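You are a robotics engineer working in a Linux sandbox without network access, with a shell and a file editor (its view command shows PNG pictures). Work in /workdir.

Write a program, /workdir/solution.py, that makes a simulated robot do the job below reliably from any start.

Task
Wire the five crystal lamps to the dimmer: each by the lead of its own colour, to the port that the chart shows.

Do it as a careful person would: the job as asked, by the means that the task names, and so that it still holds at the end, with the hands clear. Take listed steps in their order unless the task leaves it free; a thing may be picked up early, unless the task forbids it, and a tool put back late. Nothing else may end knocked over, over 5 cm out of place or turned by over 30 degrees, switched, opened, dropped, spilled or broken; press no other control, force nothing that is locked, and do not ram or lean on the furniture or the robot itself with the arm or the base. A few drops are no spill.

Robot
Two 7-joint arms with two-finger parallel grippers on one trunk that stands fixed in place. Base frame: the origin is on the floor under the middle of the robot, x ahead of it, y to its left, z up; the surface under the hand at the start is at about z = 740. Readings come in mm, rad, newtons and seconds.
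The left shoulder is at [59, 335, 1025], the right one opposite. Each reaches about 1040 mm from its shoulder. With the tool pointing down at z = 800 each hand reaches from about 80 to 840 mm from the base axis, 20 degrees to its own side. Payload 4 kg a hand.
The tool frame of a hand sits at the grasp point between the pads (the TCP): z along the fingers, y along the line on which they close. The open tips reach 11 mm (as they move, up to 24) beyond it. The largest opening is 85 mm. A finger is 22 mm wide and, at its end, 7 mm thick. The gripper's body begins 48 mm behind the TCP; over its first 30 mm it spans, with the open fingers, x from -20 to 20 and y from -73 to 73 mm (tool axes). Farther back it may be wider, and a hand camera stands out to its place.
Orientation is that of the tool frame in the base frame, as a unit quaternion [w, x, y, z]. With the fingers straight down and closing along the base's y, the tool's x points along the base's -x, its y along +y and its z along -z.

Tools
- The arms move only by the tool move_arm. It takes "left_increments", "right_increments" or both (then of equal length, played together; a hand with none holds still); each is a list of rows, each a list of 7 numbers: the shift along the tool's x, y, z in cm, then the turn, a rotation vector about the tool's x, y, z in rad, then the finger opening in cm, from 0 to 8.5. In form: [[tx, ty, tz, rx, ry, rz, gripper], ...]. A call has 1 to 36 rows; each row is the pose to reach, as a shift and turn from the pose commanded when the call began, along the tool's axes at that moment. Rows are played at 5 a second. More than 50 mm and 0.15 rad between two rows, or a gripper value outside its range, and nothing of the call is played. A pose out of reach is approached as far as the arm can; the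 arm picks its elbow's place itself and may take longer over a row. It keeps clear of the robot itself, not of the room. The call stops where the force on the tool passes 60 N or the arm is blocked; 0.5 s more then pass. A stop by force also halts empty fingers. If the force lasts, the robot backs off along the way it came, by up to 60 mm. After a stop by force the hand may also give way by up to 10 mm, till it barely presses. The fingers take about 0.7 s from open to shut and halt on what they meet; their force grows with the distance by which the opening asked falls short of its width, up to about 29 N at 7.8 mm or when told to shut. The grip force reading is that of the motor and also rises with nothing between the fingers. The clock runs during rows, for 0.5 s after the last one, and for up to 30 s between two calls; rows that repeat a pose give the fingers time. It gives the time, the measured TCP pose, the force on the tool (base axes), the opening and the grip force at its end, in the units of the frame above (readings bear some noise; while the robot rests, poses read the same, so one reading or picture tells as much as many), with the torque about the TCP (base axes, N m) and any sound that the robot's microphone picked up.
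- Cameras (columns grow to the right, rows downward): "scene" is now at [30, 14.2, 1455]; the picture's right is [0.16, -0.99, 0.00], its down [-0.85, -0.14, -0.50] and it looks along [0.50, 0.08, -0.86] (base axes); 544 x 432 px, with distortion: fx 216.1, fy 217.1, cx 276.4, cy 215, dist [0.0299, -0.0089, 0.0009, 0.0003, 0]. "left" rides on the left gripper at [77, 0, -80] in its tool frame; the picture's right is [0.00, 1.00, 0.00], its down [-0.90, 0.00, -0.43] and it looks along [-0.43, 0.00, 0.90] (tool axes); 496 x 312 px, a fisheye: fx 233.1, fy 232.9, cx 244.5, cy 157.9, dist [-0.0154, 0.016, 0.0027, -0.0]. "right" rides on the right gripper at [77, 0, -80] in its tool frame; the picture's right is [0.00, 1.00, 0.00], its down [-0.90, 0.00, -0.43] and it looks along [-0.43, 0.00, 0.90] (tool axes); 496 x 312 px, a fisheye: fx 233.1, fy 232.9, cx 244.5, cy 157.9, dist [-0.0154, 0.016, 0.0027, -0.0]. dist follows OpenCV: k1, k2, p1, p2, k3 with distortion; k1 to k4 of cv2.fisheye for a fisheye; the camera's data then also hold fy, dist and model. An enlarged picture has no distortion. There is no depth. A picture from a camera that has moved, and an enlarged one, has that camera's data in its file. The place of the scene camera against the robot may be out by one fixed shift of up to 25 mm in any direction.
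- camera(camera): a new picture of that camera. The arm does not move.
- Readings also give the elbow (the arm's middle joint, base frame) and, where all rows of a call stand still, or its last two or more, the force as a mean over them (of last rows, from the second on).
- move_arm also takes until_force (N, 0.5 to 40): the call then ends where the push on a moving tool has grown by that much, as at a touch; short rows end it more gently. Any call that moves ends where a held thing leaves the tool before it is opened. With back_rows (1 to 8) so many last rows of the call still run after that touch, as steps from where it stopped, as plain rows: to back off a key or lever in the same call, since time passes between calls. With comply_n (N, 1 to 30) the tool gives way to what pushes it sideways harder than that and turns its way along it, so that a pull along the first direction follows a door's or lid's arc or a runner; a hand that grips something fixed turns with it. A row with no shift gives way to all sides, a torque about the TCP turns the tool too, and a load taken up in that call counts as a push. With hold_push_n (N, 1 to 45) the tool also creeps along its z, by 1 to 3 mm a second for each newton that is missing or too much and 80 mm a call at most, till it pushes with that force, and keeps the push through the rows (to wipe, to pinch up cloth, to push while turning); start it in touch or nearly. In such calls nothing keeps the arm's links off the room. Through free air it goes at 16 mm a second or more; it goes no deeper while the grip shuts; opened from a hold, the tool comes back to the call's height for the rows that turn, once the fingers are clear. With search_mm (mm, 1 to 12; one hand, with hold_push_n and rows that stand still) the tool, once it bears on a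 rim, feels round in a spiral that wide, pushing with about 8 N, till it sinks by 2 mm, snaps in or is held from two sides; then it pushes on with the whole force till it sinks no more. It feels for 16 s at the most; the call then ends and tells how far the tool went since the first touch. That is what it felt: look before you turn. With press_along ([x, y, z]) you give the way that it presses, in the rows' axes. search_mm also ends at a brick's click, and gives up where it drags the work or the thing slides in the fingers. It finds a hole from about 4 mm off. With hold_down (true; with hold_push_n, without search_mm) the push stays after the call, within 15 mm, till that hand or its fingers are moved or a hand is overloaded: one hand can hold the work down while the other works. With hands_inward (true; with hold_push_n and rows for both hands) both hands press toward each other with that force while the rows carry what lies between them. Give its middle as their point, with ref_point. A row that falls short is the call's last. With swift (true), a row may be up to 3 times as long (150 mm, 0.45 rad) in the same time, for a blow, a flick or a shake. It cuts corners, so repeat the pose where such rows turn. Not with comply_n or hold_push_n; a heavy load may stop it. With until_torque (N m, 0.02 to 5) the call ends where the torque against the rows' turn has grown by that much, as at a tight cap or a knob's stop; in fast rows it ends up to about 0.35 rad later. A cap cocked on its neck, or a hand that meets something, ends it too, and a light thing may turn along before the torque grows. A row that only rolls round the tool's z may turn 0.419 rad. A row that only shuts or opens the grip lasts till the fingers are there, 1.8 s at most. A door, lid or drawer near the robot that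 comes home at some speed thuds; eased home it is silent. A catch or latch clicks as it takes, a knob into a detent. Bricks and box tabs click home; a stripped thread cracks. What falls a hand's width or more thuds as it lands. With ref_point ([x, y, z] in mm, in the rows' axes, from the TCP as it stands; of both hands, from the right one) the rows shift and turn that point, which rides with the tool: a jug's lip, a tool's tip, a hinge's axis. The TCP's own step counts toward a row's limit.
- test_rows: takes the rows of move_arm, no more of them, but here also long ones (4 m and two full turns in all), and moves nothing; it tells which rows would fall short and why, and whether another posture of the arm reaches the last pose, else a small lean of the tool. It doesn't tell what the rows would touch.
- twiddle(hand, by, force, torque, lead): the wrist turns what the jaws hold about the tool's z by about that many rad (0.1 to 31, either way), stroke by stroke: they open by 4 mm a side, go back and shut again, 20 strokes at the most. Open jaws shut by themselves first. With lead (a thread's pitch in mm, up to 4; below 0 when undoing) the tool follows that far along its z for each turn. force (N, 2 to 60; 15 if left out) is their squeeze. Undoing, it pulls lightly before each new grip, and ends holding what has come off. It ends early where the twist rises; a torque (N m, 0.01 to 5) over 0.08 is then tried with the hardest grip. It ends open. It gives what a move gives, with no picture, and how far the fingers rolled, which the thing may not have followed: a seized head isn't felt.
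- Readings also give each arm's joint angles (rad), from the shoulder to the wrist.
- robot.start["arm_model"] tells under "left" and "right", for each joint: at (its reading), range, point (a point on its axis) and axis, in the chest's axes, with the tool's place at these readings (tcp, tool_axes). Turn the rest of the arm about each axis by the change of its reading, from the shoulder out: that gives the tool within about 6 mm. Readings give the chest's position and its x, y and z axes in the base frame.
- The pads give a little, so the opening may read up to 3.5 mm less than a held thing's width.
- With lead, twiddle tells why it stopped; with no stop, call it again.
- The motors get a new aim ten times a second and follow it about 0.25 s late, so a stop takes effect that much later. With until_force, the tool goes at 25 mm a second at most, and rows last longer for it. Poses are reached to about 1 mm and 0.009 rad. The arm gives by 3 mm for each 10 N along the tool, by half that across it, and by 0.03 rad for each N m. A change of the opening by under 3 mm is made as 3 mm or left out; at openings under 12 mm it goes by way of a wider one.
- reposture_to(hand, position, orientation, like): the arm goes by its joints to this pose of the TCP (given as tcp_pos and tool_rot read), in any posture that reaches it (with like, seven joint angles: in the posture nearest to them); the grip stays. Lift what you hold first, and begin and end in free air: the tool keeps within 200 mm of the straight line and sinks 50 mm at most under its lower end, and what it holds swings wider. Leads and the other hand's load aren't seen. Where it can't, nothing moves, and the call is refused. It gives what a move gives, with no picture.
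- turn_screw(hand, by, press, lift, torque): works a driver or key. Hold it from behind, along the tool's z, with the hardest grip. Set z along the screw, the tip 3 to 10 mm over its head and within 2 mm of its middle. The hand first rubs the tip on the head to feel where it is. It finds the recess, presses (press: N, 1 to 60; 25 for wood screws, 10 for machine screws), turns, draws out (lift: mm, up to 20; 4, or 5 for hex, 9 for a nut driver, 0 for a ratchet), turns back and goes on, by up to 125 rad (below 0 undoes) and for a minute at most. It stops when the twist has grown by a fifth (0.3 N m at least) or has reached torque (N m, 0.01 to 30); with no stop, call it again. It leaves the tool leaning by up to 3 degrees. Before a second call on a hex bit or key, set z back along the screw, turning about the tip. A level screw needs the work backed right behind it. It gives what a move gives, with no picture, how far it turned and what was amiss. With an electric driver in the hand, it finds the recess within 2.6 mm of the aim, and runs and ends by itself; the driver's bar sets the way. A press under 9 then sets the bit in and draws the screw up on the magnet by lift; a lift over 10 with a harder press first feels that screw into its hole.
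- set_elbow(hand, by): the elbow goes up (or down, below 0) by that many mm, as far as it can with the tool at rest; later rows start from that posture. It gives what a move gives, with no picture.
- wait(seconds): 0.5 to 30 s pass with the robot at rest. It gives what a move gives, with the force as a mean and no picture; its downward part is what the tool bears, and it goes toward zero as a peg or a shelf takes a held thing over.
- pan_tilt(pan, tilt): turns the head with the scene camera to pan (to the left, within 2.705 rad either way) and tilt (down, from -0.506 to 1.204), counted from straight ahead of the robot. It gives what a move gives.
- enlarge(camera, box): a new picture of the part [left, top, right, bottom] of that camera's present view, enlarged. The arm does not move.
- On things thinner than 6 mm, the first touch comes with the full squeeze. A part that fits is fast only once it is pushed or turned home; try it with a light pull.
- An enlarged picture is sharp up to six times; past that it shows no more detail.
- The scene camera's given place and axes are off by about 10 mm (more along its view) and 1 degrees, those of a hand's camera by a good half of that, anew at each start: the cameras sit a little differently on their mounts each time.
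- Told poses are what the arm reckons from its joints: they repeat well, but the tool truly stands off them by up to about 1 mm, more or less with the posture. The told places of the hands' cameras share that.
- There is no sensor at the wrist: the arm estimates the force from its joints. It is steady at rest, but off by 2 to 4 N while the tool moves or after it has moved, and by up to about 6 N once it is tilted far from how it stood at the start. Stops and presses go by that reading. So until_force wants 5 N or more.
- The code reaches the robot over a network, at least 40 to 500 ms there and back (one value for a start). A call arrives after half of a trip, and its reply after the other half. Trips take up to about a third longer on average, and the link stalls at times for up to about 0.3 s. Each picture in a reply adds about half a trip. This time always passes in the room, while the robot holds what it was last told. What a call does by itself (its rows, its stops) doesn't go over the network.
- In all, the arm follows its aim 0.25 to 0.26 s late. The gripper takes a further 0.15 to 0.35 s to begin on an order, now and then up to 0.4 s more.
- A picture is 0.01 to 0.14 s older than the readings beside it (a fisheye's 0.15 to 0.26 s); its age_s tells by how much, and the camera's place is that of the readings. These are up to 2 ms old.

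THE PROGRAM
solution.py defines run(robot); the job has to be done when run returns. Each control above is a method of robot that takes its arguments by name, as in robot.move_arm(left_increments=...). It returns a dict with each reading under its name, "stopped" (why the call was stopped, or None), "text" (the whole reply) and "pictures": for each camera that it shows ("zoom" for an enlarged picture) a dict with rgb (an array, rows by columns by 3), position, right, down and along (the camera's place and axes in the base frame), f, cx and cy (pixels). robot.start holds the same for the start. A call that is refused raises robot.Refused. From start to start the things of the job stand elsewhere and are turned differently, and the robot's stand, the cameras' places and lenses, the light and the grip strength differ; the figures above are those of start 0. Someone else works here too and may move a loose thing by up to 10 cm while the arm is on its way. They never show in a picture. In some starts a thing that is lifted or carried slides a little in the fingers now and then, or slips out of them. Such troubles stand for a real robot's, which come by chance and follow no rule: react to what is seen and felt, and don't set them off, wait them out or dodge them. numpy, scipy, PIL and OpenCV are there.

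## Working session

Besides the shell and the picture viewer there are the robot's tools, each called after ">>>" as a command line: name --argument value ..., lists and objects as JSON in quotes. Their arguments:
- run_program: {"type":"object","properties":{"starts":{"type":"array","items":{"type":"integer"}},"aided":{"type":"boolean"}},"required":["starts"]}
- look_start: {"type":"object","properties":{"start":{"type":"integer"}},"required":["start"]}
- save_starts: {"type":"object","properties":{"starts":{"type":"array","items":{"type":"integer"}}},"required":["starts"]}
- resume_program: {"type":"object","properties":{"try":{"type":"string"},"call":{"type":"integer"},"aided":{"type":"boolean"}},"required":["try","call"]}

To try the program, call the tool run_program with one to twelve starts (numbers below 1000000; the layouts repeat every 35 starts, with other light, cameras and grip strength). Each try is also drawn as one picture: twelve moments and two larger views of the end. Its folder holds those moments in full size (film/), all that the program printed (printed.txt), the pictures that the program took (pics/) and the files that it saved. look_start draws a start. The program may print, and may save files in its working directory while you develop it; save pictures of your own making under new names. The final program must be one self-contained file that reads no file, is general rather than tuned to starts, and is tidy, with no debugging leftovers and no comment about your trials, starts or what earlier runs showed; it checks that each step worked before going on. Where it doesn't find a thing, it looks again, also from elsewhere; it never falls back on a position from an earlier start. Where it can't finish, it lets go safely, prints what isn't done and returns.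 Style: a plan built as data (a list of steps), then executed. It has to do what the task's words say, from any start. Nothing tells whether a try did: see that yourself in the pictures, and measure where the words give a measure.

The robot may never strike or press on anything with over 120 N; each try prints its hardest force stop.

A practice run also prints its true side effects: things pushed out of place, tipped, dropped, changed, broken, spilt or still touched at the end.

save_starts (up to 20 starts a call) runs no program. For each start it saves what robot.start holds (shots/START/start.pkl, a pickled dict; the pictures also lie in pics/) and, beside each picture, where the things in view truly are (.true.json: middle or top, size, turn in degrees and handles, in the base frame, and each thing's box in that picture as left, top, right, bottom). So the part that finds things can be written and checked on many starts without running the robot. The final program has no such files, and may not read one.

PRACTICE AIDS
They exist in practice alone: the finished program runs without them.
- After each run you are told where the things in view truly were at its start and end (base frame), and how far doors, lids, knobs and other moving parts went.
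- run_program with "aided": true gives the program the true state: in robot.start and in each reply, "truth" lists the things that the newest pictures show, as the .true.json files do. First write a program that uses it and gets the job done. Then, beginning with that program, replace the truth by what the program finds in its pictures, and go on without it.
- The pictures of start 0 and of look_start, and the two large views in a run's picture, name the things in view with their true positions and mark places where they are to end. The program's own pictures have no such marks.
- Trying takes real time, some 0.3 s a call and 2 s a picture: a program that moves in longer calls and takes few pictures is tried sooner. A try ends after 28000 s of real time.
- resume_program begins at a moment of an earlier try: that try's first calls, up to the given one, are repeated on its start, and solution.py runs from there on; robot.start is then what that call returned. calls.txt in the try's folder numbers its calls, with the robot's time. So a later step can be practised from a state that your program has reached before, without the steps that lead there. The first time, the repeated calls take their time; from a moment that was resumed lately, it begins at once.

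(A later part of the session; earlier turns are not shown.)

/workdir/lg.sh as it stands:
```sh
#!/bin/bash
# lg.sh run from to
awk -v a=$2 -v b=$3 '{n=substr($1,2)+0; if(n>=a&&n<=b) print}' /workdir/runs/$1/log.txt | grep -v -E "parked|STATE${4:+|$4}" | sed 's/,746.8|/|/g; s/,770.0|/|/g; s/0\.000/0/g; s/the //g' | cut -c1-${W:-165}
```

```bash
cd /workdir && cat runs/047_start73/printed.txt | head -30; W=200 ./lg.sh 047_start73 312 352; cat sm.py | head -40
```

```text
Looking again: the purple lead was not gripped cleanly
Looking again: the purple lead was not gripped cleanly
Looking again: the orange plug does not sit cleanly in the fingers
Looking again: the white lead was not gripped cleanly
Looking again: the white lead was not gripped cleanly
All five lamps are wired.
1045.8 555
c312 s87 t571 TROUBLE orange plug does not sit cleanly in fingers
c317 s90 t585 loose orange [(476.7,136.8|45.0) (512.7,-21.2|22.5)]
c319 s91 t589 examine orange <l0.1,firm,y0.0> head (476.7,136.8|45.0) fine (477.4,137.4|45.5) 0.95 [T [-2.0 0.05 0.20] -0.52 90]
c319 s91 t589   options [0 14.0 70]
c322 s91 t596   shut <l0.1,firm,y0.0> 13.7 [-0.50 1.2 5.4] [0.05 -0.37 1.3]
c323 s92 t596   hold 13.7 0 0.20 0.57 [T [-2.1 0.42 0.20] -0.47 90]
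c326 s92 t608   sight orange lead in its lamp 90 -28.0 18.1 44.9
c327 s93 t608   hole 3 [-0.41 -0.37 0] [-21.1 -21.1] [T [[salt lamp [655.0 268.0 835.0] -22.0]]]
c330 s94 t613   hold 13.7 0 0.80 -0 [T [-1.3 -0.85 0.70] -0.22 90]
c330 s94 t613   lined [[-0.06 -0.12 0]] [-1.3 -0.30 4.0]
c331 s94 t614    to [-13.0 0 0.30] [-13.3 -0.07 1.2] [-0.58 1.5 -2.2] 
c332 s94 t615    to [-8.0 0 0.30] [-8.2 0.20 -0.40] [-0.12 -0.80 -0.50] 
c333 s94 t616    to [-6.5 0 0.30] [-6.7 -0.08 -0.50] [-0.11 -0.26 -0.70] 
c334 s94 t616    to [-5.0 0 0.30] [-6.2 0.32 -0.10] [-1.8 -1.2 -1.1] 
c335 s94 t617    to [-3.5 0 0.30] [-5.6 0.32 -0.30] [-3.5 -1.5 -1.1] 
c336 s94 t621    to [0.86 0 0.60] [-3.1 0.75 -0.50] [-5.6 -0.54 -0.50] 
c337 s94 t622    to [2.2 -0.27 -1.0] [-3.1 0.66 -0.50] [-9.1 -0.07 3.6] 
c338 s94 t623    to [3.5 -0.31 -1.7] [-2.6 0.61 -0.20] [-12.2 -0.94 3.8] 
c339 s94 t624    to [4.8 -0.78 -3.6] [-2.3 0.54 -0.20] [-14.9 -1.0 7.5] 
c340 s94 t624    to [6.1 -1.3 -2.9] [-1.8 0.62 -0.20] [-14.5 0.85 6.6] 
c341 s94 t625    to [7.4 -0.87 -2.8] [-1.4 0.77 -0.60] [-18.2 0.042 7.5] 
c342 s94 t626    to [8.7 -0.85 -2.1] [-1.0 0.82 -1.0] [-19.0 -0.88 7.0] 
c343 s94 t627    to [18.7 -0.85 -3.1] [4.3 0.71 -3.7] [-26.7 -1.8 7.9] 
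c345 s94 t628    to [-2.2 0.62 -3.7] [1.7 0.91 -4.7] [7.3 0.87 -5.4] 
c346 s94 t629    to [-15.7 0.62 -3.7] [-15.7 0.74 -3.7] [3.3 0.09 -0.50] 
c346 s94 t629   RESULT orange lead in its lamp left False depth -15.7 stuck False roll 0
c347 s94 t630    to [-23.0 0 0] [-23.0 0.14 -0.20] [1.4 -0.63 -0.10] 
c347 s94 t630   spot (448.7,178.8|0.0)
c347 s94 t630   lower (448.7,178.8|0.0) [-0.20 0.20 1.7]
import sys,re,glob
# sm.py RUN [bad]  one line per advance
for f in sorted(glob.glob(f'runs/{sys.argv[1]}*/log.txt'),key=lambda f:int(re.search(r'start(\d+)',f).group(1))):
    rows=[]; cur=None; peak=0
    for l in open(f):
        last=r if 'r' in dir() else ''; l=l.rstrip(); c,s,t,rest=l.split(' ',3); r=rest.strip()
        if r.startswith('STATE'): cur=[f'{c} {s} {r[6:8]}']; rows.append(cur); peak=0; continue
        if cur is None: 
            if r.startswith(('STEP','NOHOLE')): rows.append([c,s,'!'+r[:90]])
            continue
        if m:=re.match(r'examine \w+ <(\S+?),\w+,y(\S+)> head \S+ fine \((-?\d+)\.\d,(-?\d+)\.\d,\S+\|(-?\d+)\.\d\) (\S+)',r): cur.append(f'({m[3]},{m[4]}|{m[5]})'+(f' fill{m[6]}' if float(m[6])<.85 else ''))
        elif m:=re.match(r'options \[(\S+)',r):
            if float(m[1])>0: cur.append('opt'+r[8:].replace('.0','').replace(' ',','))
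        elif m:=re.match(r'shut <(\S+)> (\S+)',r): cur.append(m[1].replace(',y0.0','').replace(',firm','')+('' if 12.5<float(m[2])<14 else ' w'+m[2]))
        elif m:=re.match(r'hold \S+ \S+ (\S+) (\S+)',r):
            if last.startswith('shut'):
                if abs(float(m[2]))>3: cur.append('p'+m[2])
                if abs(float(m[1])-.5)>3: cur.append('sh'+m[1])
            elif abs(float(m[1]))>3 or abs(float(m[2]))>3: cur.append(f'LU{m[1]}/{m[2]}')
        elif r.startswith('lower') and last.startswith('lower'): cur.append('!snag')
        elif r.startswith('tipped'): cur.append('T'+r[7:].replace(' ','/'))
        elif m:=re.match(r'SNAG \w+ \[.* (\S+)\] \[(.*)\] stopped in (row \d+) .*?: the (\w+)',r): cur.append(f'!SNAG z{m[1]} F[{m[2]}] {m[3]} {m[4]}')
        elif r.startswith('TROUBLE') and 'was stopped' in r: pass
        elif r.startswith('HELD'): cur.append('H' if 'True' in r else '!NOTHELD')
        elif r.startswith('retake'): cur.append('re'+re.sub(r',746.8|\.\d','',r[7:]))
        elif r.startswith('AGAIN'): cur.append('!AG'+r.split()[1])
        elif m:=re.match(r'press (\d+) \[\S+ \S+ (\S+)\] \[\S+ \S+ (\S+)\]',r): cur.append(f'P{float(m[2]):.1f}/{float(m[3]):.0f}')
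        elif m:=re.match(r'to \[.*?\] \[.*?\] \[(\S+) \S+ \S+\] ?(SNAP)?',r):
            if not m[2]: peak=max(peak,-float(m[1]))
        elif m:=re.match(r'RESULT the \w+ lead in (port \d|its lamp) \w+ (\w+)',r): cur.append(f"=>{m[1][-1].replace('p','L')} {peak:.0f}N"+('' if m[2]=='True' else ' FAIL'))
        elif m:=re.match(r'spot \((-?\d+)\.\d,(-?\d+)\.\d,\S+\|(-?\d+)',r): cur.append(f'spot({m[1]},{m[2]}|{m[3]})')
        elif r.startswith(('TROUBLE','SNAG','STEP','RISE','UNDONE','MOVED','HEARD','lay_down','NOHOLE','WRONG','PRESSED','TIGHT','high')): cur.append('!'+r.replace('TROUBLE ','').replace('the ','').replace(' hand was stopped: stopped in','').replace(': force on tool changed by as much as was asked','')[:44])
        elif r.startswith('DRAW'): cur.append('!'+re.sub(r',746.8|\.\d','',r))
        elif r.startswith('cord'): cur.append('cord '+r.split()[-1])
        elif r.startswith('END'): rows.append([c,t,'!'+r])
    print('==',f.split('/')[1],len(rows)-1,'moves; peaks',' '.join(re.findall(r'(\d+)N',' '.join(' '.join(r) for r in rows))))
    for r in rows:
        line=' '.join(r)
        if len(sys.argv)<3 or '!' in line or 'FAIL' in line: print(line[:230])
```

```bash
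cd /workdir && grep -h "HELD\|touched" runs/047_start73/log.txt | cut -c1-120; echo; grep -h "HELD" runs/047_start*/log.txt | awk '{print $NF}' | tr -d ']' | sort -n | tr '\n' ' '; echo; grep -h " press " runs/047_start73/log.txt; python - <<'E'
import re
L=[l.split() for l in open('/workdir/runs/047_start73/calls.txt')]
prev=0
for l in L:
    t=float(l[1])
    if t-prev>9: print(l, t-prev)
    prev=t
E
```

```text
c103 s42 t171   touched [0.96 0.74 -1.3] [-2.5 1.0 3.4]
c105 s42 t174   HELD True [0.86 0.64 -1.3] [-9.8 6.6 26.3]
c158 s54 t282   touched [-0.001 -0.76 -0.67] [-0.10 1.5 1.1]
c160 s54 t285   HELD True [0.10 -0.36 -0.67] [-8.8 -4.3 28.1]
c282 s81 t523   touched [0.43 -0.68 -1.0] [0.000 -0.50 -0.20]
c284 s81 t526   HELD True [0.53 -0.88 -1.1] [-9.0 -5.8 28.8]
c403 s108 t743   touched [-0.15 0.79 -1.0] [-0.20 -1.5 0.70]
c405 s108 t746   HELD True [-0.15 0.79 -1.1] [-8.5 -6.7 27.9]
c525 s136 t1009   touched [-0.29 -0.17 -1.3] [-1.1 -0.10 2.4]
c527 s136 t1012   HELD True [-0.49 -0.07 -1.3] [-10.6 6.9 27.4]

25.4 25.4 25.7 26.3 26.3 26.4 26.6 26.7 26.8 26.8 27.0 27.1 27.2 27.2 27.3 27.4 27.4 27.4 27.5 27.5 27.5 27.6 27.6 27.6 27.7 27.8 27.8 27.8 27.9 27.9 27.9 27.9 28.0 28.0 28.0 28.1 28.1 28.1 28.1 28.2 28.3 28.4 28.4 28.4 28.4 28.4 28.7 28.7 28.7 28.8 28.8 28.8 28.8 28.8 28.8 28.9 29.0 29.1 29.2 29.3 29.4 29.4 29.6 29.6 
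c203 s64 t367   press 10 [0.23 0.30 0.42] [-5.4 -2.0 24.5]
c271 s79 t496   press 10 [-1.1 -1.1 0.42] [-6.4 4.8 25.2]
c513 s134 t981   press 10 [-0.12 0.20 0.52] [-5.6 -2.7 21.1]
['68', '100.3', 's', 'move_arm'] 13.5
['84', '127.9', 's', 'move_arm'] 9.5
['124', '206.2', 's', 'move_arm'] 9.399999999999977
['139', '245.4', 's', 'move_arm'] 10.400000000000006
['176', '314.7', 's', 'move_arm'] 10.199999999999989
['188', '340.5', 's', 'move_arm'] 9.899999999999977
['227', '407.4', 's', 'move_arm'] 9.599999999999966
['240', '444.0', 's', 'move_arm'] 17.100000000000023
['256', '471.5', 's', 'move_arm'] 9.399999999999977
['301', '555.5', 's', 'move_arm'] 9.399999999999977
['313', '580.8', 's', 'move_arm'] 10.199999999999932
['351', '652.4', 's', 'move_arm'] 10.299999999999955
['383', '707.3', 's', 'move_arm'] 9.5
['423', '777.0', 's', 'move_arm'] 9.5
['435', '805.7', 's', 'move_arm'] 10.200000000000045
['446', '833.6', 's', 'move_arm'] 10.200000000000045
['479', '921.4', 's', 'move_arm'] 19.399999999999977
['498', '951.3', 's', 'move_arm'] 9.5
['545', '1042.5', 's', 'move_arm'] 9.5
```

View /workdir/runs/047_start73/film.png

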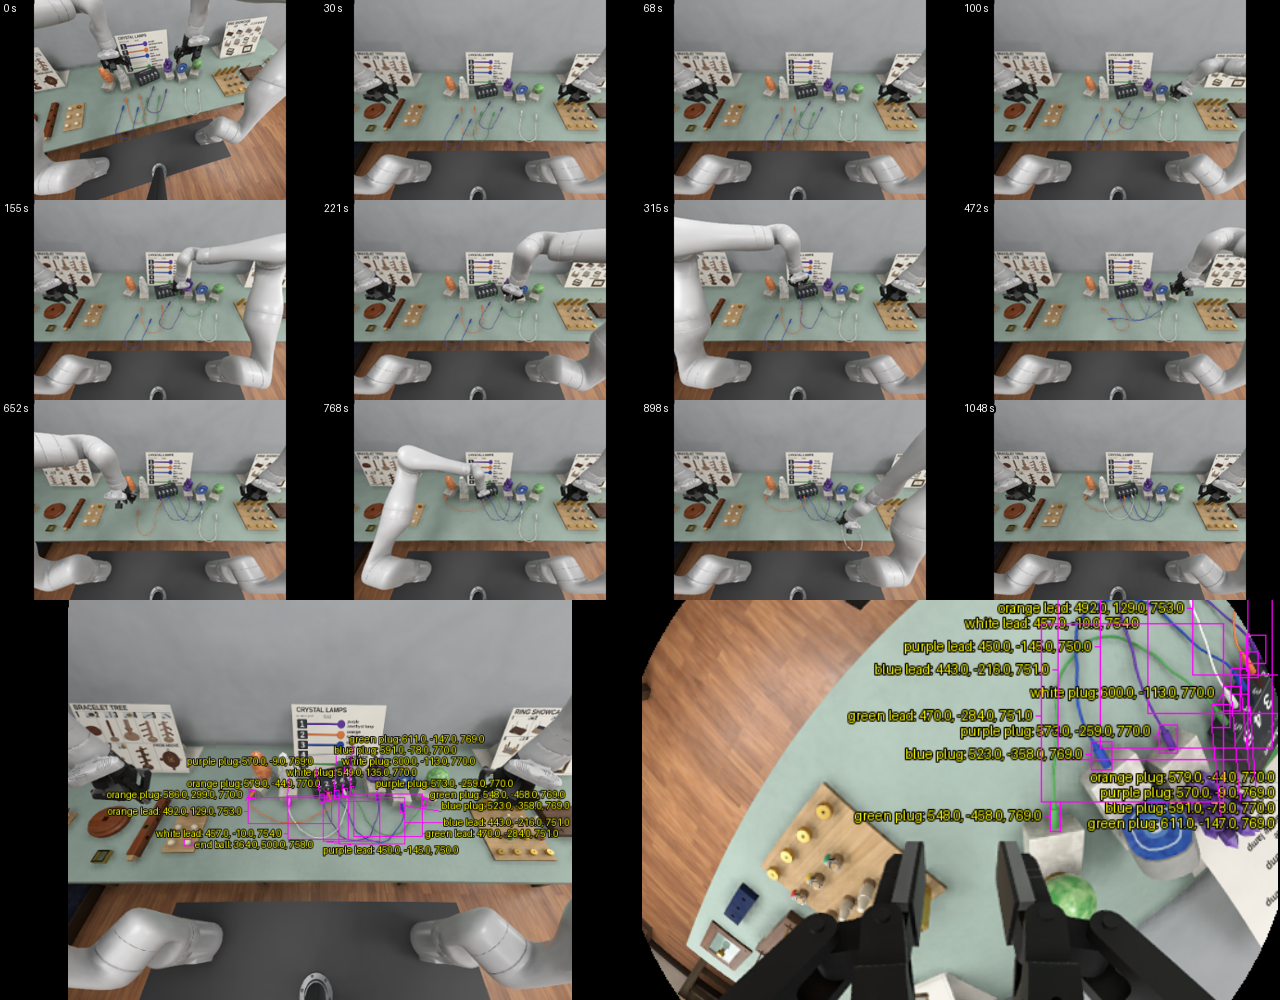

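```bash
cd /workdir && grep -h "shut" runs/047_start73/log.txt | cut -c1-120; W=150 ./lg.sh 047_start73 123 190 "  to "
```

```text
c64 s33 t83   shut <r0.1,firm,y0.0> 13.7 [-0.10 0.20 4.8] [-0.20 0.25 1.2]
c93 s40 t142   shut <r0.1,firm,y-0.2> 13.3 [-1.6 -0.30 3.6] [-0.11 0.40 1.1]
c137 s48 t234   shut <l0.1,cord,y0.0> 6.4 [0.80 0.40 5.1] [1.1 0.63 0.92]
c148 s52 t262   shut <l0.1,firm,y0.0> 13.7 [-0.50 0.80 6.6] [0.41 -0.77 1.1]
c186 s59 t329   shut <r0.1,light,y0.0> 2.9 [0.90 1.0 3.9] [0.42 0.66 8.5]
c197 s63 t353   shut <r0.1,light,y0.0> 13.3 [0.10 -0.10 6.3] [0.82 -1.2 3.1]
c236 s71 t422   shut <r0.1,firm,y0.0> 13.3 [0.20 -0.40 4.1] [-0.17 -0.22 1.4]
c265 s78 t484   shut <l0.1,light,y0.0> 13.7 [-0.50 0.60 3.2] [-0.21 -0.69 -0.18]
c310 s86 t569   shut <l0.1,light,y0.0> 13.7 [0.20 -0.10 1.5] [0.46 0.21 -0.18]
c322 s91 t596   shut <l0.1,firm,y0.0> 13.7 [-0.50 1.2 5.4] [0.05 -0.37 1.3]
c360 s98 t666   shut <l0.1,firm,y0.0> 13.7 [-0.20 0.90 6.0] [0.67 0.32 1.1]
c392 s105 t721   shut <l0.1,firm,y0.0> 13.7 [-1.4 -0.20 3.0] [0.31 -0.32 1.0]
c433 s113 t794   shut <r0.1,light,y0.0> 14.8 [-0.10 -3.6 -1.0] [-0.10 -1.3 0.52]
c444 s117 t822   shut <r0.1,light,y0.0> 14.8 [3.0 -0.20 3.2] [1.0 -0.11 0.12]
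c460 s122 t865   shut <l0.1,cord,y0.0> 3.2 [0.40 -0.20 5.1] [-0.18 -0.05 0.92]
c475 s126 t898   shut <r0.1,firm,y0.0> 13.7 [2.6 2.4 3.7] [0.24 0.38 1.4]
c507 s133 t965   shut <r0.1,light,y0.0> 13.7 [0.10 0.000 0.30] [-0.17 0.47 -0.28]
c128 s46 t209 loose purple [(536.6,-90.8|-30.0) (476.6,-190.8|-30.0)]
c130 s47 t213 examine purple <r0.1,firm,y0.0> head (476.6,-190.8|-30.0) fine (479.2,-190.2|-26.8) 0.84 [T [-0.76 0.96 0.20] -1.2 90]
c130 s47 t213   options [110.2 113.0 70]
c130 s47 t213 DRAW purple (479.2,-190.2|-26.8) 40.2 <l0.1,cord,y0.0> (447.8,-175.4|-26.6) (397.8,-175.4|0.0)
c134 s48 t227   cord (448.8,-173.5|-27.0) 0
c137 s48 t234   shut <l0.1,cord,y0.0> 6.4 [0.80 0.40 5.1] [1.1 0.63 0.92]
c138 s48 t235 TROUBLE purple lead was not gripped cleanly
c143 s51 t250 loose purple [(536.6,-90.8|-30.0) (478.6,-190.8|-30.0)]
c145 s52 t255 examine purple <l0.1,firm,y0.0> head (536.6,-90.8|-30.0) fine (535.5,-87.1|-28.5) 0.92 [T [-1.4 -0.60 0.20] -0.55 90]
c145 s52 t255   options [0 14.0 70]
c148 s52 t262   shut <l0.1,firm,y0.0> 13.7 [-0.50 0.80 6.6] [0.41 -0.77 1.1]
c149 s53 t262   hold 13.7 0 -0 1.1 [T [-1.9 0.17 0.20] -0.37 90]
c152 s53 t270   sight purple lead in port 1 90 -28.0 29.2 39.5
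c153 s54 t270   hole 1 [0.77 -1.3 0] [15.6 16.6] [T [[lamp dimmer [658.0 -58.0 774.0] 17.0]]]
c155 s54 t276   holder right 1 58.0
c156 s54 t279   short right [1.8 -1.8 -4.5] [1.0 1.1 -0.60] ht joints allow a turn about tool's z of: [6.283, -0.349] chest position: [-0.2, 0.1, 1025
c158 s54 t282   touched [-0.001 -0.76 -0.67] [-0.10 1.5 1.1]
c160 s54 t285   HELD True [0.10 -0.36 -0.67] [-8.8 -4.3 28.1]
c161 s55 t285   hold 13.7 0 -0 1.1 [T [-2.1 -0.045 0.44] 0.12 90]
c161 s55 t285   lined [[0.010 0.22 0]] [1.2 -0.90 1.5]
c172 s55 t298   RESULT purple lead in port 1 left True depth 1.4 stuck True roll -0.20
c177 s55 t318   short left [3.1 -0.20 2.8] [-0.40 -0.30 1.4] ft joints allow a turn about tool's z of: [1.396, -5.76] chest position: [-0.2, -0.2, 102
c181 s58 t319 loose purple [(478.9,-191.3|-30.0)]
c183 s59 t323 examine purple <r0.1,firm,y0.0> head (478.9,-191.3|-30.0) fine (479.0,-190.2|-27.3) 0.85 [T [-0.55 1.0 0.20] -0.69 90]
c183 s59 t323   options [108.2 107.0 170]
c186 s59 t329   shut <r0.1,light,y0.0> 2.9 [0.90 1.0 3.9] [0.42 0.66 8.5]
c187 s59 t331 TROUBLE purple lead was not gripped cleanly
```

```bash
cd /workdir && cat src/c_maps.py src/d_find.py
```

```text
# ---------------------------------------------------------------------------------- maps and colours

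class Map:
    """What pictures show of a plane: rows run along `first`, columns along `second`, `cell` mm apart."""

    def __init__(self, shots, centre, first, second, rows, columns, cell=1.0):
        self.shots, self.cell = shots, cell
        self.origin = centre + rows[0] * first + columns[0] * second
        self.basis = np.array([second, first])
        size = [int((span[1] - span[0]) / cell) + 1 for span in (columns, rows)]
        self.points = self.world(np.stack(np.meshgrid(np.arange(size[0]), np.arange(size[1])), -1))
        self.rgb, self.shown = colours_at(shots, self.points)

    @classmethod
    def level(cls, shots, centre, along, across, yaw=0.0, cell=1.0):
        return cls(shots, centre, heading(yaw), leftward(yaw), along, across, cell)

    def world(self, uv):
        return self.origin + self.cell * np.asarray(uv, float) @ self.basis

    def pixel(self, points):
        """Where these points appear on the map, as seen from the camera."""
        eye, normal = self.shots[0].position, np.cross(*self.basis)
        rays, depth = np.asarray(points, float) - eye, (self.origin - eye) @ normal
        stretch = 1 / np.maximum(rays @ normal / depth, 0.05)
        return (eye + rays * stretch[..., None] - self.origin) @ self.basis.T / self.cell

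    def at(self, layer, points):
        return sample(layer.astype(np.float32), self.pixel(points))

    def covered(self, corners):
        """Where a convex thing with these corners appears."""
        mask = np.zeros(self.shown.shape, np.uint8)
        cv2.fillConvexPoly(mask, cv2.convexHull(np.round(self.pixel(corners)).astype(np.int32)), 1)
        return mask > 0

    def hidden_by(self, fixtures):
        return np.any([self.covered(block(f.centre, f.yaw, *box)) for f in fixtures for box in f.boxes()], 0)


def colours_at(shots, points):
    """Colours at a grid of points from the first picture that shows each, matched in exposure."""
    rgb, shown = shots[0].warp(points)
    rgb = rgb.astype(np.float32)
    for shot in shots[1:]:
        other, also = shot.warp(points)
        both = shown & also
        gain = np.median((rgb[both] + 1) / (other[both] + 1.0), 0) if both.sum() > 200 else 1.0
        rgb[also & ~shown] = other[also & ~shown] * gain
        shown = shown | also
    return rgb, shown


def disc(diameter):
    size = int(round(diameter)) | 1
    return cv2.getStructuringElement(cv2.MORPH_ELLIPSE, (size, size))


def morph(image, operation, diameter):
    if image.dtype == bool:
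        return cv2.morphologyEx(image.astype(np.uint8), operation, disc(diameter)) > 0
    return cv2.morphologyEx(image, operation, disc(diameter))


def ramp(value, low, high):
    return np.clip((value - low) / (high - low), 0.0, 1.0).astype(np.float32)


def circle(radius, count):
    angles = np.arange(count) * 2 * np.pi / count
    return radius * np.stack([np.cos(angles), np.sin(angles)], -1)


def around(image, offsets):
    """The image's values at each of these offsets from every pixel."""
    size = image.shape[::-1]
    return np.array([cv2.warpAffine(image, np.array([[1, 0, -du], [0, 1, -dv]], np.float32), size,
                                    borderMode=cv2.BORDER_REPLICATE) for du, dv in offsets])


class Tones:
    """Log brightness and log colour ratios of an image that has `scale` pixels for each mm."""

    def __init__(self, rgb, scale=1.0):
        log = np.log(cv2.GaussianBlur(rgb.astype(np.float32), (0, 0), 0.6) + 10)
        self.scale = scale
        self.light = log.mean(-1)
        self.chroma = np.dstack([log[..., 0] - log[..., 1], log[..., 2] - log[..., 1]])
        pale = (np.abs(self.chroma).max(-1) < 0.45) & (self.light > np.log(55))
        pale = pale if pale.sum() > 50 else np.ones_like(pale)
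        greenish = pale & (self.chroma[..., 0] <= np.percentile(self.chroma[pale][:, 0], 60))
        self.table_light = float(np.median(self.light[greenish]))
        self.chroma -= np.median(self.chroma[greenish], 0)
        self.strength = np.linalg.norm(self.chroma, axis=-1)

    def likeness(self, colour):
        """From 0 to 1: how much each pixel looks like a lead of this colour on the table."""
        if colour == "white":
            size = int(20 * self.scale) | 1
            ground = cv2.morphologyEx(np.maximum(self.light, self.table_light - 0.5), cv2.MORPH_OPEN,
                                      np.ones((size, size), np.uint8))
            raised = self.light - np.maximum(ground, self.table_light - 0.3)
            fringe = morph(self.likeness("orange") > 0.6, cv2.MORPH_DILATE, 4 + self.scale)
            return (ramp(raised + self.chroma[..., 0], 0.12, 0.30) * ramp(self.strength, 0.45, 0.30)
                    * ramp(self.chroma[..., 0], 0.02, 0.07) * ~fringe)
        along = self.chroma @ np.array(HUES[colour], np.float32)
        return ramp(along, 0.16, 0.44) * ramp(along / np.maximum(self.strength, 1e-3), 0.74, 0.86)

    def unlike(self, colour):
        """Which pixels are clearly not of this colour, however they are shaded."""
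        if colour == "white":
            return self.strength > 0.45
        return (self.chroma @ np.array(HUES[colour]) < np.maximum(0.12, 0.6 * self.strength)) & (self.light > np.log(45))

# ---------------------------------------------------------------------------------- finding things

@dataclass
class Fixture:
    """A lamp or the dimmer: the middle of its sockets, and the heading in which plugs go in."""
    centre: np.ndarray
    yaw: float
    is_dimmer: bool = False

    @property
    def frame(self):
        return np.array([heading(self.yaw), leftward(self.yaw), UP])

    def socket(self, port=3):
        return self.centre + (3 - port) * PORT_PITCH * leftward(self.yaw)

    def boxes(self):
        """Spans ahead of, left of and above its centre that enclose it."""
        if self.is_dimmer:
            return [((0, 110), (-100, 100), (-30, 38))]
        return [((0, 130), (-39, 39), (-30, 26)), ((40, 130), (-45, 45), (26, 172))]

    def shows_hole(self, shots):
        """Whether the head camera's pictures show a lamp's dark hole about where it should be."""
        light = Tones(Map.level(shots, self.centre, (-22, 22), (-22, 22)).rgb).light
        return hole_depth(light)[10:-10, 10:-10].max() > 0.18

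    def distance(self, points):
        local = (points - self.centre) @ self.frame.T
        return np.min([np.linalg.norm(local - np.clip(local, *np.array(box).T), axis=-1)
                       for box in self.boxes()], 0)


@dataclass
class Plug:
    """A plug: the middle of its body, and the unit vector from there to its pin."""
    centre: np.ndarray
    axis: np.ndarray

    @property
    def yaw(self):
        return float(np.arctan2(self.axis[1], self.axis[0]))

    @property
    def frame(self):
        return np.array([self.axis, leftward(self.yaw), UP])

    def advanced(self, distance):
        return Plug(self.centre + distance * self.axis, self.axis)

    def on_table(self):
        return Plug(at_height(self.centre, PLUG_Z), self.axis)


def find_dimmer(shots):
    """The dimmer in the head camera's pictures: a dark box, placed by its front foot."""
    view = Map.level(shots, np.array([0.0, 0.0, TABLE]), (300, 1100), (-600, 600), cell=2.0)
    tones = Tones(view.rgb)
    dark = (tones.light < tones.table_light - 0.55) & (tones.strength < 0.4) & view.shown
    dark = morph(morph(dark, cv2.MORPH_CLOSE, 6), cv2.MORPH_OPEN, 22)
    best = None
    for contour in cv2.findContours(dark.astype(np.uint8), cv2.RETR_EXTERNAL, cv2.CHAIN_APPROX_NONE)[0]:
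        corners = view.world(cv2.boxPoints(cv2.minAreaRect(contour)))
        a, b = min(zip(corners, np.roll(corners, 1, 0)), key=lambda edge: edge[0][0] + edge[1][0])
        area = cv2.contourArea(contour) * view.cell ** 2
        misfit = abs(np.linalg.norm(a - b) / 215 - 1) + abs(area / 37000 - 1)
        if misfit < 0.7 and (best is None or misfit < best[0]):
            left = (a - b) * np.sign(a[1] - b[1])
            best = misfit, Fixture(at_height((a + b) / 2, SOCKET_Z), float(np.arctan2(-left[0], left[1])), True)


def refine_dimmer(shots, dimmer):
    """The dimmer placed by its row of rings and the ends of its foot, near a rough estimate."""
    view = Map.level(shots, dimmer.centre, (-70, 60), (-170, 170), dimmer.yaw, cell=0.5)
    tones = Tones(view.rgb)
    ring = np.sort(around(tones.light, circle(9.0, 8)), 0)[:5].mean(0)
    ringness = np.maximum(ring - np.maximum(tones.light, around(tones.light, circle(19.0, 12)).max(0)), -0.1)
    dark = ramp(tones.table_light - tones.light, 0.4, 0.8)
    ahead, left, turn = np.array(list(product(range(-18, 19), range(-40, 41), np.arange(-0.16, 0.17, 0.016)))).T
    centres = dimmer.centre + np.outer(ahead, heading(dimmer.yaw)) + np.outer(left, leftward(dimmer.yaw))
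    lefts = np.stack([-np.sin(dimmer.yaw + turn), np.cos(dimmer.yaw + turn), 0 * turn], -1)
    scores = sum(view.at(ringness, centres + k * PORT_PITCH * lefts) for k in range(-2, 3))
    for offset, weight in ((-112, -0.3), (-92, 0.3), (92, 0.3), (112, -0.3)):
        scores += weight * view.at(dark, centres + offset * lefts - 25 * UP)
    best = int(np.argmax(scores))
    return Fixture(centres[best], dimmer.yaw + turn[best], True)


def top_print(shots, dimmer, spare=0):
    """A grey map of the print on the dimmer's top, and of so much more all round it."""
    spans = (4 - spare, 104 + spare), (-94 - spare, 94 + spare)
    view = Map.level(shots, at_height(dimmer.centre, DIMMER_TOP), *spans, dimmer.yaw, cell=2.0)
    return cv2.GaussianBlur(view.rgb.mean(-1), (0, 0), 1.0)


def follow_dimmer(shots, dimmer, pattern):
    """The dimmer, found by this pattern of its top near where it stood; None if it is not seen."""
    best, spare = (0.6, None), 140
    for turn in sorted(np.arange(-16, 17) * 0.05, key=abs):
        turned = replace(dimmer, yaw=dimmer.yaw + turn)
        match = cv2.matchTemplate(top_print(shots, turned, spare), pattern, cv2.TM_CCOEFF_NORMED)
        _, score, _, (column, row) = cv2.minMaxLoc(match)
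        if score > best[0]:
            best = score, replace(turned, centre=dimmer.centre + [2 * row - spare, 2 * column - spare, 0] @ turned.frame)
        if score > 0.92:
            break
    return best[1]


def shows_plug(shots, seat, colour):
    """Whether the head camera's pictures show a plug of this colour at this seat."""
    tones = Tones(Map.level(shots, seat.centre + 4 * UP, (-90, 10), (-40, 40), seat.yaw).rgb)
    like = tones.likeness(colour) if colour in HUES else (tones.light > tones.table_light - 0.4) * (tones.strength < 0.45)
    return cv2.blur(like.astype(np.float32), (7, 13))[88:93, 32:49].max() > 0.6


def hole_depth(light):
    """How much darker each point of a map is than the even ground all round it."""
    stone = around(light, circle(8.0, 12))
    return stone.min(0) - cv2.GaussianBlur(light, (0, 0), 1.0) - 0.5 * stone.std(0)


def find_lamps(shots, dimmer, colours=COLOURS):
    """Lamps by colour in the head camera's pictures: a dark hole in grey stone, under a crystal."""
    view = Map.level(shots, dimmer.centre, (-190, 190), (-680, 680))
    tones = Tones(view.rgb)
    depth, stone = hole_depth(tones.light), around(tones.light, circle(8.0, 12))
    plain = cv2.blur(tones.strength, (21, 21)) < 0.33
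    depth[~(plain & morph(view.shown, cv2.MORPH_ERODE, 20)) | (stone.min(0) < tones.table_light - 0.6)] = 0
    depth[dimmer.distance(view.points) < 12] = 0
    peaks = np.argwhere((depth > 0.22) & (depth == morph(depth, cv2.MORPH_DILATE, 41)))
    if len(peaks) < len(colours):
        return {}
    lamps = [Fixture(hole, face_heading(shots, hole, np.arange(-0.8, 0.8, 0.02))) for hole in view.world(peaks[:, ::-1])]
    crystal = np.array([[[72.0, y, z] for y in range(-36, 37, 2)] for z in range(44, 90, 2)])
    table = Tones(view.rgb[view.shown][None, ::7])
    scores = np.zeros((len(colours), len(lamps)))
    for k, lamp in enumerate(lamps):
        rgb, shown = colours_at(shots, lamp.centre + crystal @ lamp.frame)
        log = np.log(rgb + 10)
        chroma = np.dstack([log[..., 0] - log[..., 1], log[..., 2] - log[..., 1]])
        strength = np.linalg.norm(chroma, axis=-1)
        for i, colour in enumerate(colours):
            if colour == "white":
                like = (strength < 0.3) & (log.mean(-1) > table.table_light - 0.1)
                share = 0.5 * (like & shown).mean() - (strength > 0.4).mean()
            else:
                share = ((chroma @ HUES[colour] > np.maximum(0.35, 0.8 * strength)) & shown).mean()
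            scores[i, k] = min(share, 0.4) + 0.5 * depth[tuple(peaks[k])] if share > 0.1 else -1.0
    return {colours[i]: lamps[k] for i, k in zip(*linear_sum_assignment(-scores)) if scores[i, k] > 0}


def face_heading(shots, hole, yaws, across=(-31, 31), top=24):
    """Of these headings, the one at which the foot and top edges of the face round a hole run level."""
    heights = np.concatenate([np.arange(-36, -23, 0.5), np.arange(top - 8, top + 9, 0.5)])
    scores = []
    for yaw in yaws:
        face = hole + heights[:, None, None] * UP + np.linspace(*across, 63)[:, None] * leftward(yaw)
        above, below = (np.log(colours_at(shots, face + rise * UP)[0] + 10) for rise in (0.8, -0.8))
        step = np.sort(above - below, 1)[:, 14:-14].mean(1)
        contrast = np.linalg.norm(step, axis=-1) + 2 * step.std(-1)
        scores.append(contrast[heights < 0].max() + contrast[heights > 0].max())
    return float(yaws[np.argmax(ndimage.gaussian_filter1d(scores, 0.025 / (yaws[1] - yaws[0])))])


def read_chart(shot):
    """The port of each colour: the chart has one bar for each, with port 1 at the top."""
    tones = Tones(shot.rgb)
    unit = shot.f / 950
    bars = {}
    for colour in HUES:
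        mask = tones.likeness(colour) > 0.5
        thin = (mask & ~morph(morph(mask, cv2.MORPH_OPEN, 17 * unit), cv2.MORPH_DILATE, 5)).astype(np.uint8)
        long = cv2.morphologyEx(thin, cv2.MORPH_OPEN, np.ones((max(2, int(3 * unit)), int(24 * unit)), np.uint8))
        count, _, stats, centres = cv2.connectedComponentsWithStats(long)
        bars[colour] = [(centres[k], stats[k]) for k in range(1, count) if stats[k, 2] > 45 * unit]
    for choice in product(*bars.values()):
        middles = np.array([centre for centre, _ in choice])
        gaps = np.diff(np.sort(middles[:, 1]))
        steps = np.round(gaps / max(np.median(gaps), 1.0) - 0.1).clip(1)
        pitch = gaps.sum() / steps.sum()
        if (np.ptp(middles[:, 0]) > 50 * unit or steps.sum() > 4 or not 25 * unit < pitch < 70 * unit
                or np.abs(gaps / steps / pitch - 1).max() > 0.25):
            continue
        order = np.argsort(middles[:, 1])
        ports = 1 + np.concatenate([[0], np.cumsum(steps)])
        if steps.sum() == 3:
            # The white bar is the first or the last: a dark number plate above tells which.
            top, stats = choice[order[0]]
            plate = np.array([stats[0] - 0.5 * pitch, top[1] - 1.05 * pitch]) + circle(0.3 * pitch, 16)
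            ports += np.median(sample(tones.light, plate)) < tones.table_light - 0.5
        chart = {list(HUES)[k]: int(port) for k, port in zip(order, ports)}
        chart["white"] = 15 - sum(chart.values())
        return chart
    return None


def spot_plugs(view, like):
    """Plugs on a level map with this likeness to their colour: (score, Plug), the clearest first."""
    cell = view.cell
    thick = cv2.blur(like, (int(9 / cell),) * 2) > 0.62
    slim = cv2.blur(like, (int(45 / cell),) * 2) < 0.5
    stride = int(round(1.5 / cell))
    seeds = stride * np.argwhere((morph(thick, cv2.MORPH_DILATE, 9 / cell) & slim)[::stride, ::stride])[:, ::-1]
    if not len(seeds):
        return []
    parts = [(1.0, like, product(range(-13, 14, 3), (-4.5, 0, 4.5))),
             (-1.0, like, product(range(-12, 13, 6), (-12, 12))),
             (-0.5, like, product((19, 22, 26), (-4, 4))),
             (-0.3, like, product((-21, -26), (-7, 7))),
             (-0.3, morph(like, cv2.MORPH_DILATE, 7 / cell), product((29, 33, 37), (0,))),
             (0.5, morph(like, cv2.MORPH_DILATE, 3 / cell), product((-19, -23, -27, -31, -35), (0,)))]
    parts = [(weight, layer, np.array(list(points), float)) for weight, layer, points in parts]
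    yaws = np.arange(48) * np.pi / 24
    scores = np.zeros((len(yaws), len(seeds)))
    for k, yaw in enumerate(yaws):
        turn = np.array([heading(yaw), leftward(yaw)]) @ view.basis.T / cell
        for weight, layer, points in parts:
            scores[k] += weight * sample(layer, seeds[:, None] + points @ turn).mean(1)
    found = []
    while scores.max() > 0.8:
        k, i = np.unravel_index(np.argmax(scores), scores.shape)
        found.append((float(scores[k, i]), Plug(view.world(seeds[i]), heading(yaws[k]))))
        along = np.abs((view.world(seeds) - found[-1][1].centre) @ np.array([heading(yaws[k]), leftward(yaws[k])]).T)
        scores[:, (along[:, 0] < 30) & (along[:, 1] < 11)] = 0
    return found



class Table:
    """The table as the head camera sees it: where its top is, and where each colour lies."""

    def __init__(self, shots, dimmer, fixtures):
        self.view = view = Map.level(shots, at_height(dimmer.centre, PLUG_Z), (-380, 130), (-620, 620))
        tones = Tones(view.rgb)
        self.hidden = view.hidden_by(fixtures)
        free = view.shown & ~self.hidden
        bare = free & (tones.strength < 0.13) & (np.abs(tones.light - tones.table_light) < 0.5)
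        bare = largest_part(morph(morph(bare, cv2.MORPH_OPEN, 5), cv2.MORPH_CLOSE, 15))
        self.top = morph(morph(bare, cv2.MORPH_CLOSE, 45), cv2.MORPH_OPEN, 45)
        wood = morph(morph(tones.chroma @ HUES["orange"] > 0.16, cv2.MORPH_OPEN, 33), cv2.MORPH_CLOSE, 71)
        free &= view.covered(view.points[::4, ::4][self.top[::4, ::4]]) & ~morph(wood, cv2.MORPH_DILATE, 15)
        fronts = np.any([view.covered(block(f.centre, f.yaw, (0, 20), *f.boxes()[0][1:])) for f in fixtures], 0)
        self.like, self.mask = {}, {}
        for colour in COLOURS:
            like = tones.likeness(colour) * (free | fronts & (colour in HUES))
            self.mask[colour] = without_specks(morph(like > 0.35, cv2.MORPH_OPEN, 3), 25)
            if colour in HUES and self.mask[colour].any():
                like *= ramp(tones.strength / np.percentile(tones.strength[self.mask[colour]], 85), 0.35, 0.65)
            self.like[colour] = like

    def others(self, colour):
        return np.any([mask for other, mask in self.mask.items() if other != colour], 0)

    def room(self, taken):
        """For each point of the map, how far it is from what is taken and from the table's edges."""
        return cv2.distanceTransform((self.top & np.logical_not(taken)).astype(np.uint8), cv2.DIST_L2, 3)

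    def trail(self, colour, start):
        """Points along a lead, from near this start to its farthest visible part, through under other leads."""
        own, others = self.mask[colour], self.others(colour)
        bridges = morph(others | self.hidden, cv2.MORPH_DILATE, 7) & (self.distance(own) < 28)
        cells = 2 * np.argwhere((morph(own, cv2.MORPH_DILATE, 7) | bridges)[::2, ::2])
        points, seen = self.view.world(cells[:, ::-1]), own[tuple(cells.T)]
        gaps = np.where(seen, np.linalg.norm(points - at_height(start, PLUG_Z), axis=1), np.inf)
        if not seen.any() or gaps.min() > 30:
            return np.zeros((0, 3))
        cost = np.where(seen, 1 + 1 / (0.3 + self.distance(~own)[tuple(cells.T)]), np.where(others[tuple(cells.T)], 3, 5))
        a, b = cKDTree(cells).query_pairs(4.6, output_type="ndarray").T
        weights = np.linalg.norm(cells[a] - cells[b], axis=1) * (cost[a] + cost[b])
        graph = sparse.coo_matrix((weights, (a, b)), shape=(len(cells),) * 2)
        far, before = dijkstra(graph, directed=False, indices=np.argmin(gaps), return_predecessors=True)
        way = [np.argmax(np.where(seen & np.isfinite(far), far, -1))]
        while before[way[-1]] >= 0:
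            way.append(before[way[-1]])
        way = ndimage.gaussian_filter1d(points[way[::-1]], 1.0, axis=0, mode="nearest")
        run = np.r_[0, np.cumsum(np.linalg.norm(np.diff(way, axis=0), axis=1))]
        return np.stack([np.interp(np.arange(run[-1]), run, way[:, k]) for k in range(3)], -1)

    @staticmethod
    def distance(mask):
        return cv2.distanceTransform((~mask).astype(np.uint8), cv2.DIST_L2, 3)

    def pieces(self, colour):
        """The trails, a point for each mm, of the visible pieces of this lead."""
        rest, found = self.mask[colour].copy(), []
        while rest.sum() > 150 and len(found) < 3:
            largest = largest_part(rest)
            way = self.trail(colour, self.view.world(np.argwhere(largest)[0, ::-1]))
            way = self.trail(colour, way[-1]) if len(way) else way
            rest &= ~largest
            if len(way) > 70 and not any(flat_distance(way[0], end) < 10 for other in found for end in other[[0, -1]]):
                found.append(way)
                line = np.zeros(rest.shape, np.uint8)
                cv2.polylines(line, [np.round(self.view.pixel(way)).astype(np.int32)], False, 1, 25)
                rest &= line == 0
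        return found

    def plugs(self, colour, seats, doubt=lambda plug: 0.0):
        """The loose plugs of a lead that has these plugs home: by their shape, or as the free ends of its cord."""
        spotted = spot_plugs(self.view, self.like[colour])
        found = [(score, plug) for score, plug in spotted if score > 1.0 and len(self.trail(colour, plug.centre)) > 60]
        inland = self.room(False)
        for way in [piece[::order] for piece in self.pieces(colour) for order in (1, -1)]:
            guess = Plug(way[15], (way[6] - way[36]) / np.linalg.norm(way[6] - way[36]))
            fitting = [(score, plug) for score, plug in spotted
                       if flat_distance(plug.centre, guess.centre) < 16 and plug.axis @ guess.axis > 0.7]
            score, plug = fitting[0] if fitting else (0.8, guess)
            beyond = way[0] + np.array([14 * heading(guess.yaw + turn) for turn in np.arange(-1.2, 1.3, 0.2)])
            score += 0.2 - 0.5 * self.view.at(self.mask[colour], beyond).max()
            found.append((score + min(0.0, self.view.at(inland, way[:1])[0] / 30 - 0.5), plug))
        homes = [self.view.world(self.view.pixel(seat.centre)) for seat in seats]
        plugs = []
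        for _, plug in sorted(found, key=lambda option: doubt(option[1]) - option[0]):
            if (all(flat_distance(plug.centre, other.centre) > 12 for other in plugs)
                    and all(flat_distance(plug.centre + ahead * plug.axis, home) > 21 for home in homes for ahead in (0, 25))):
                plugs.append(plug)
        return plugs[:2 - len(seats)]

    def crossed(self, colour, plug):
        """Whether another lead lies across the cord close behind this plug."""
        return bool((self.view.at(self.others(colour), self.trail(colour, plug.centre)[:100]) > 0.5).any())

    def crossings(self, colour):
        """For each colour, how many mm of this lead it covers."""
        ways = np.concatenate(self.pieces(colour) + [np.zeros((0, 3))])
        return {other: int((self.view.at(self.mask[other], ways) > 0.5).sum()) for other in COLOURS}


def without_specks(mask, area):
    labels, _ = ndimage.label(mask, np.ones((3, 3)))
    return mask & (np.bincount(labels.ravel())[labels] >= area)


def largest_part(mask):
    labels, _ = ndimage.label(mask)
    return labels == 1 + np.argmax(np.bincount(labels[mask] - 1, minlength=1))
```

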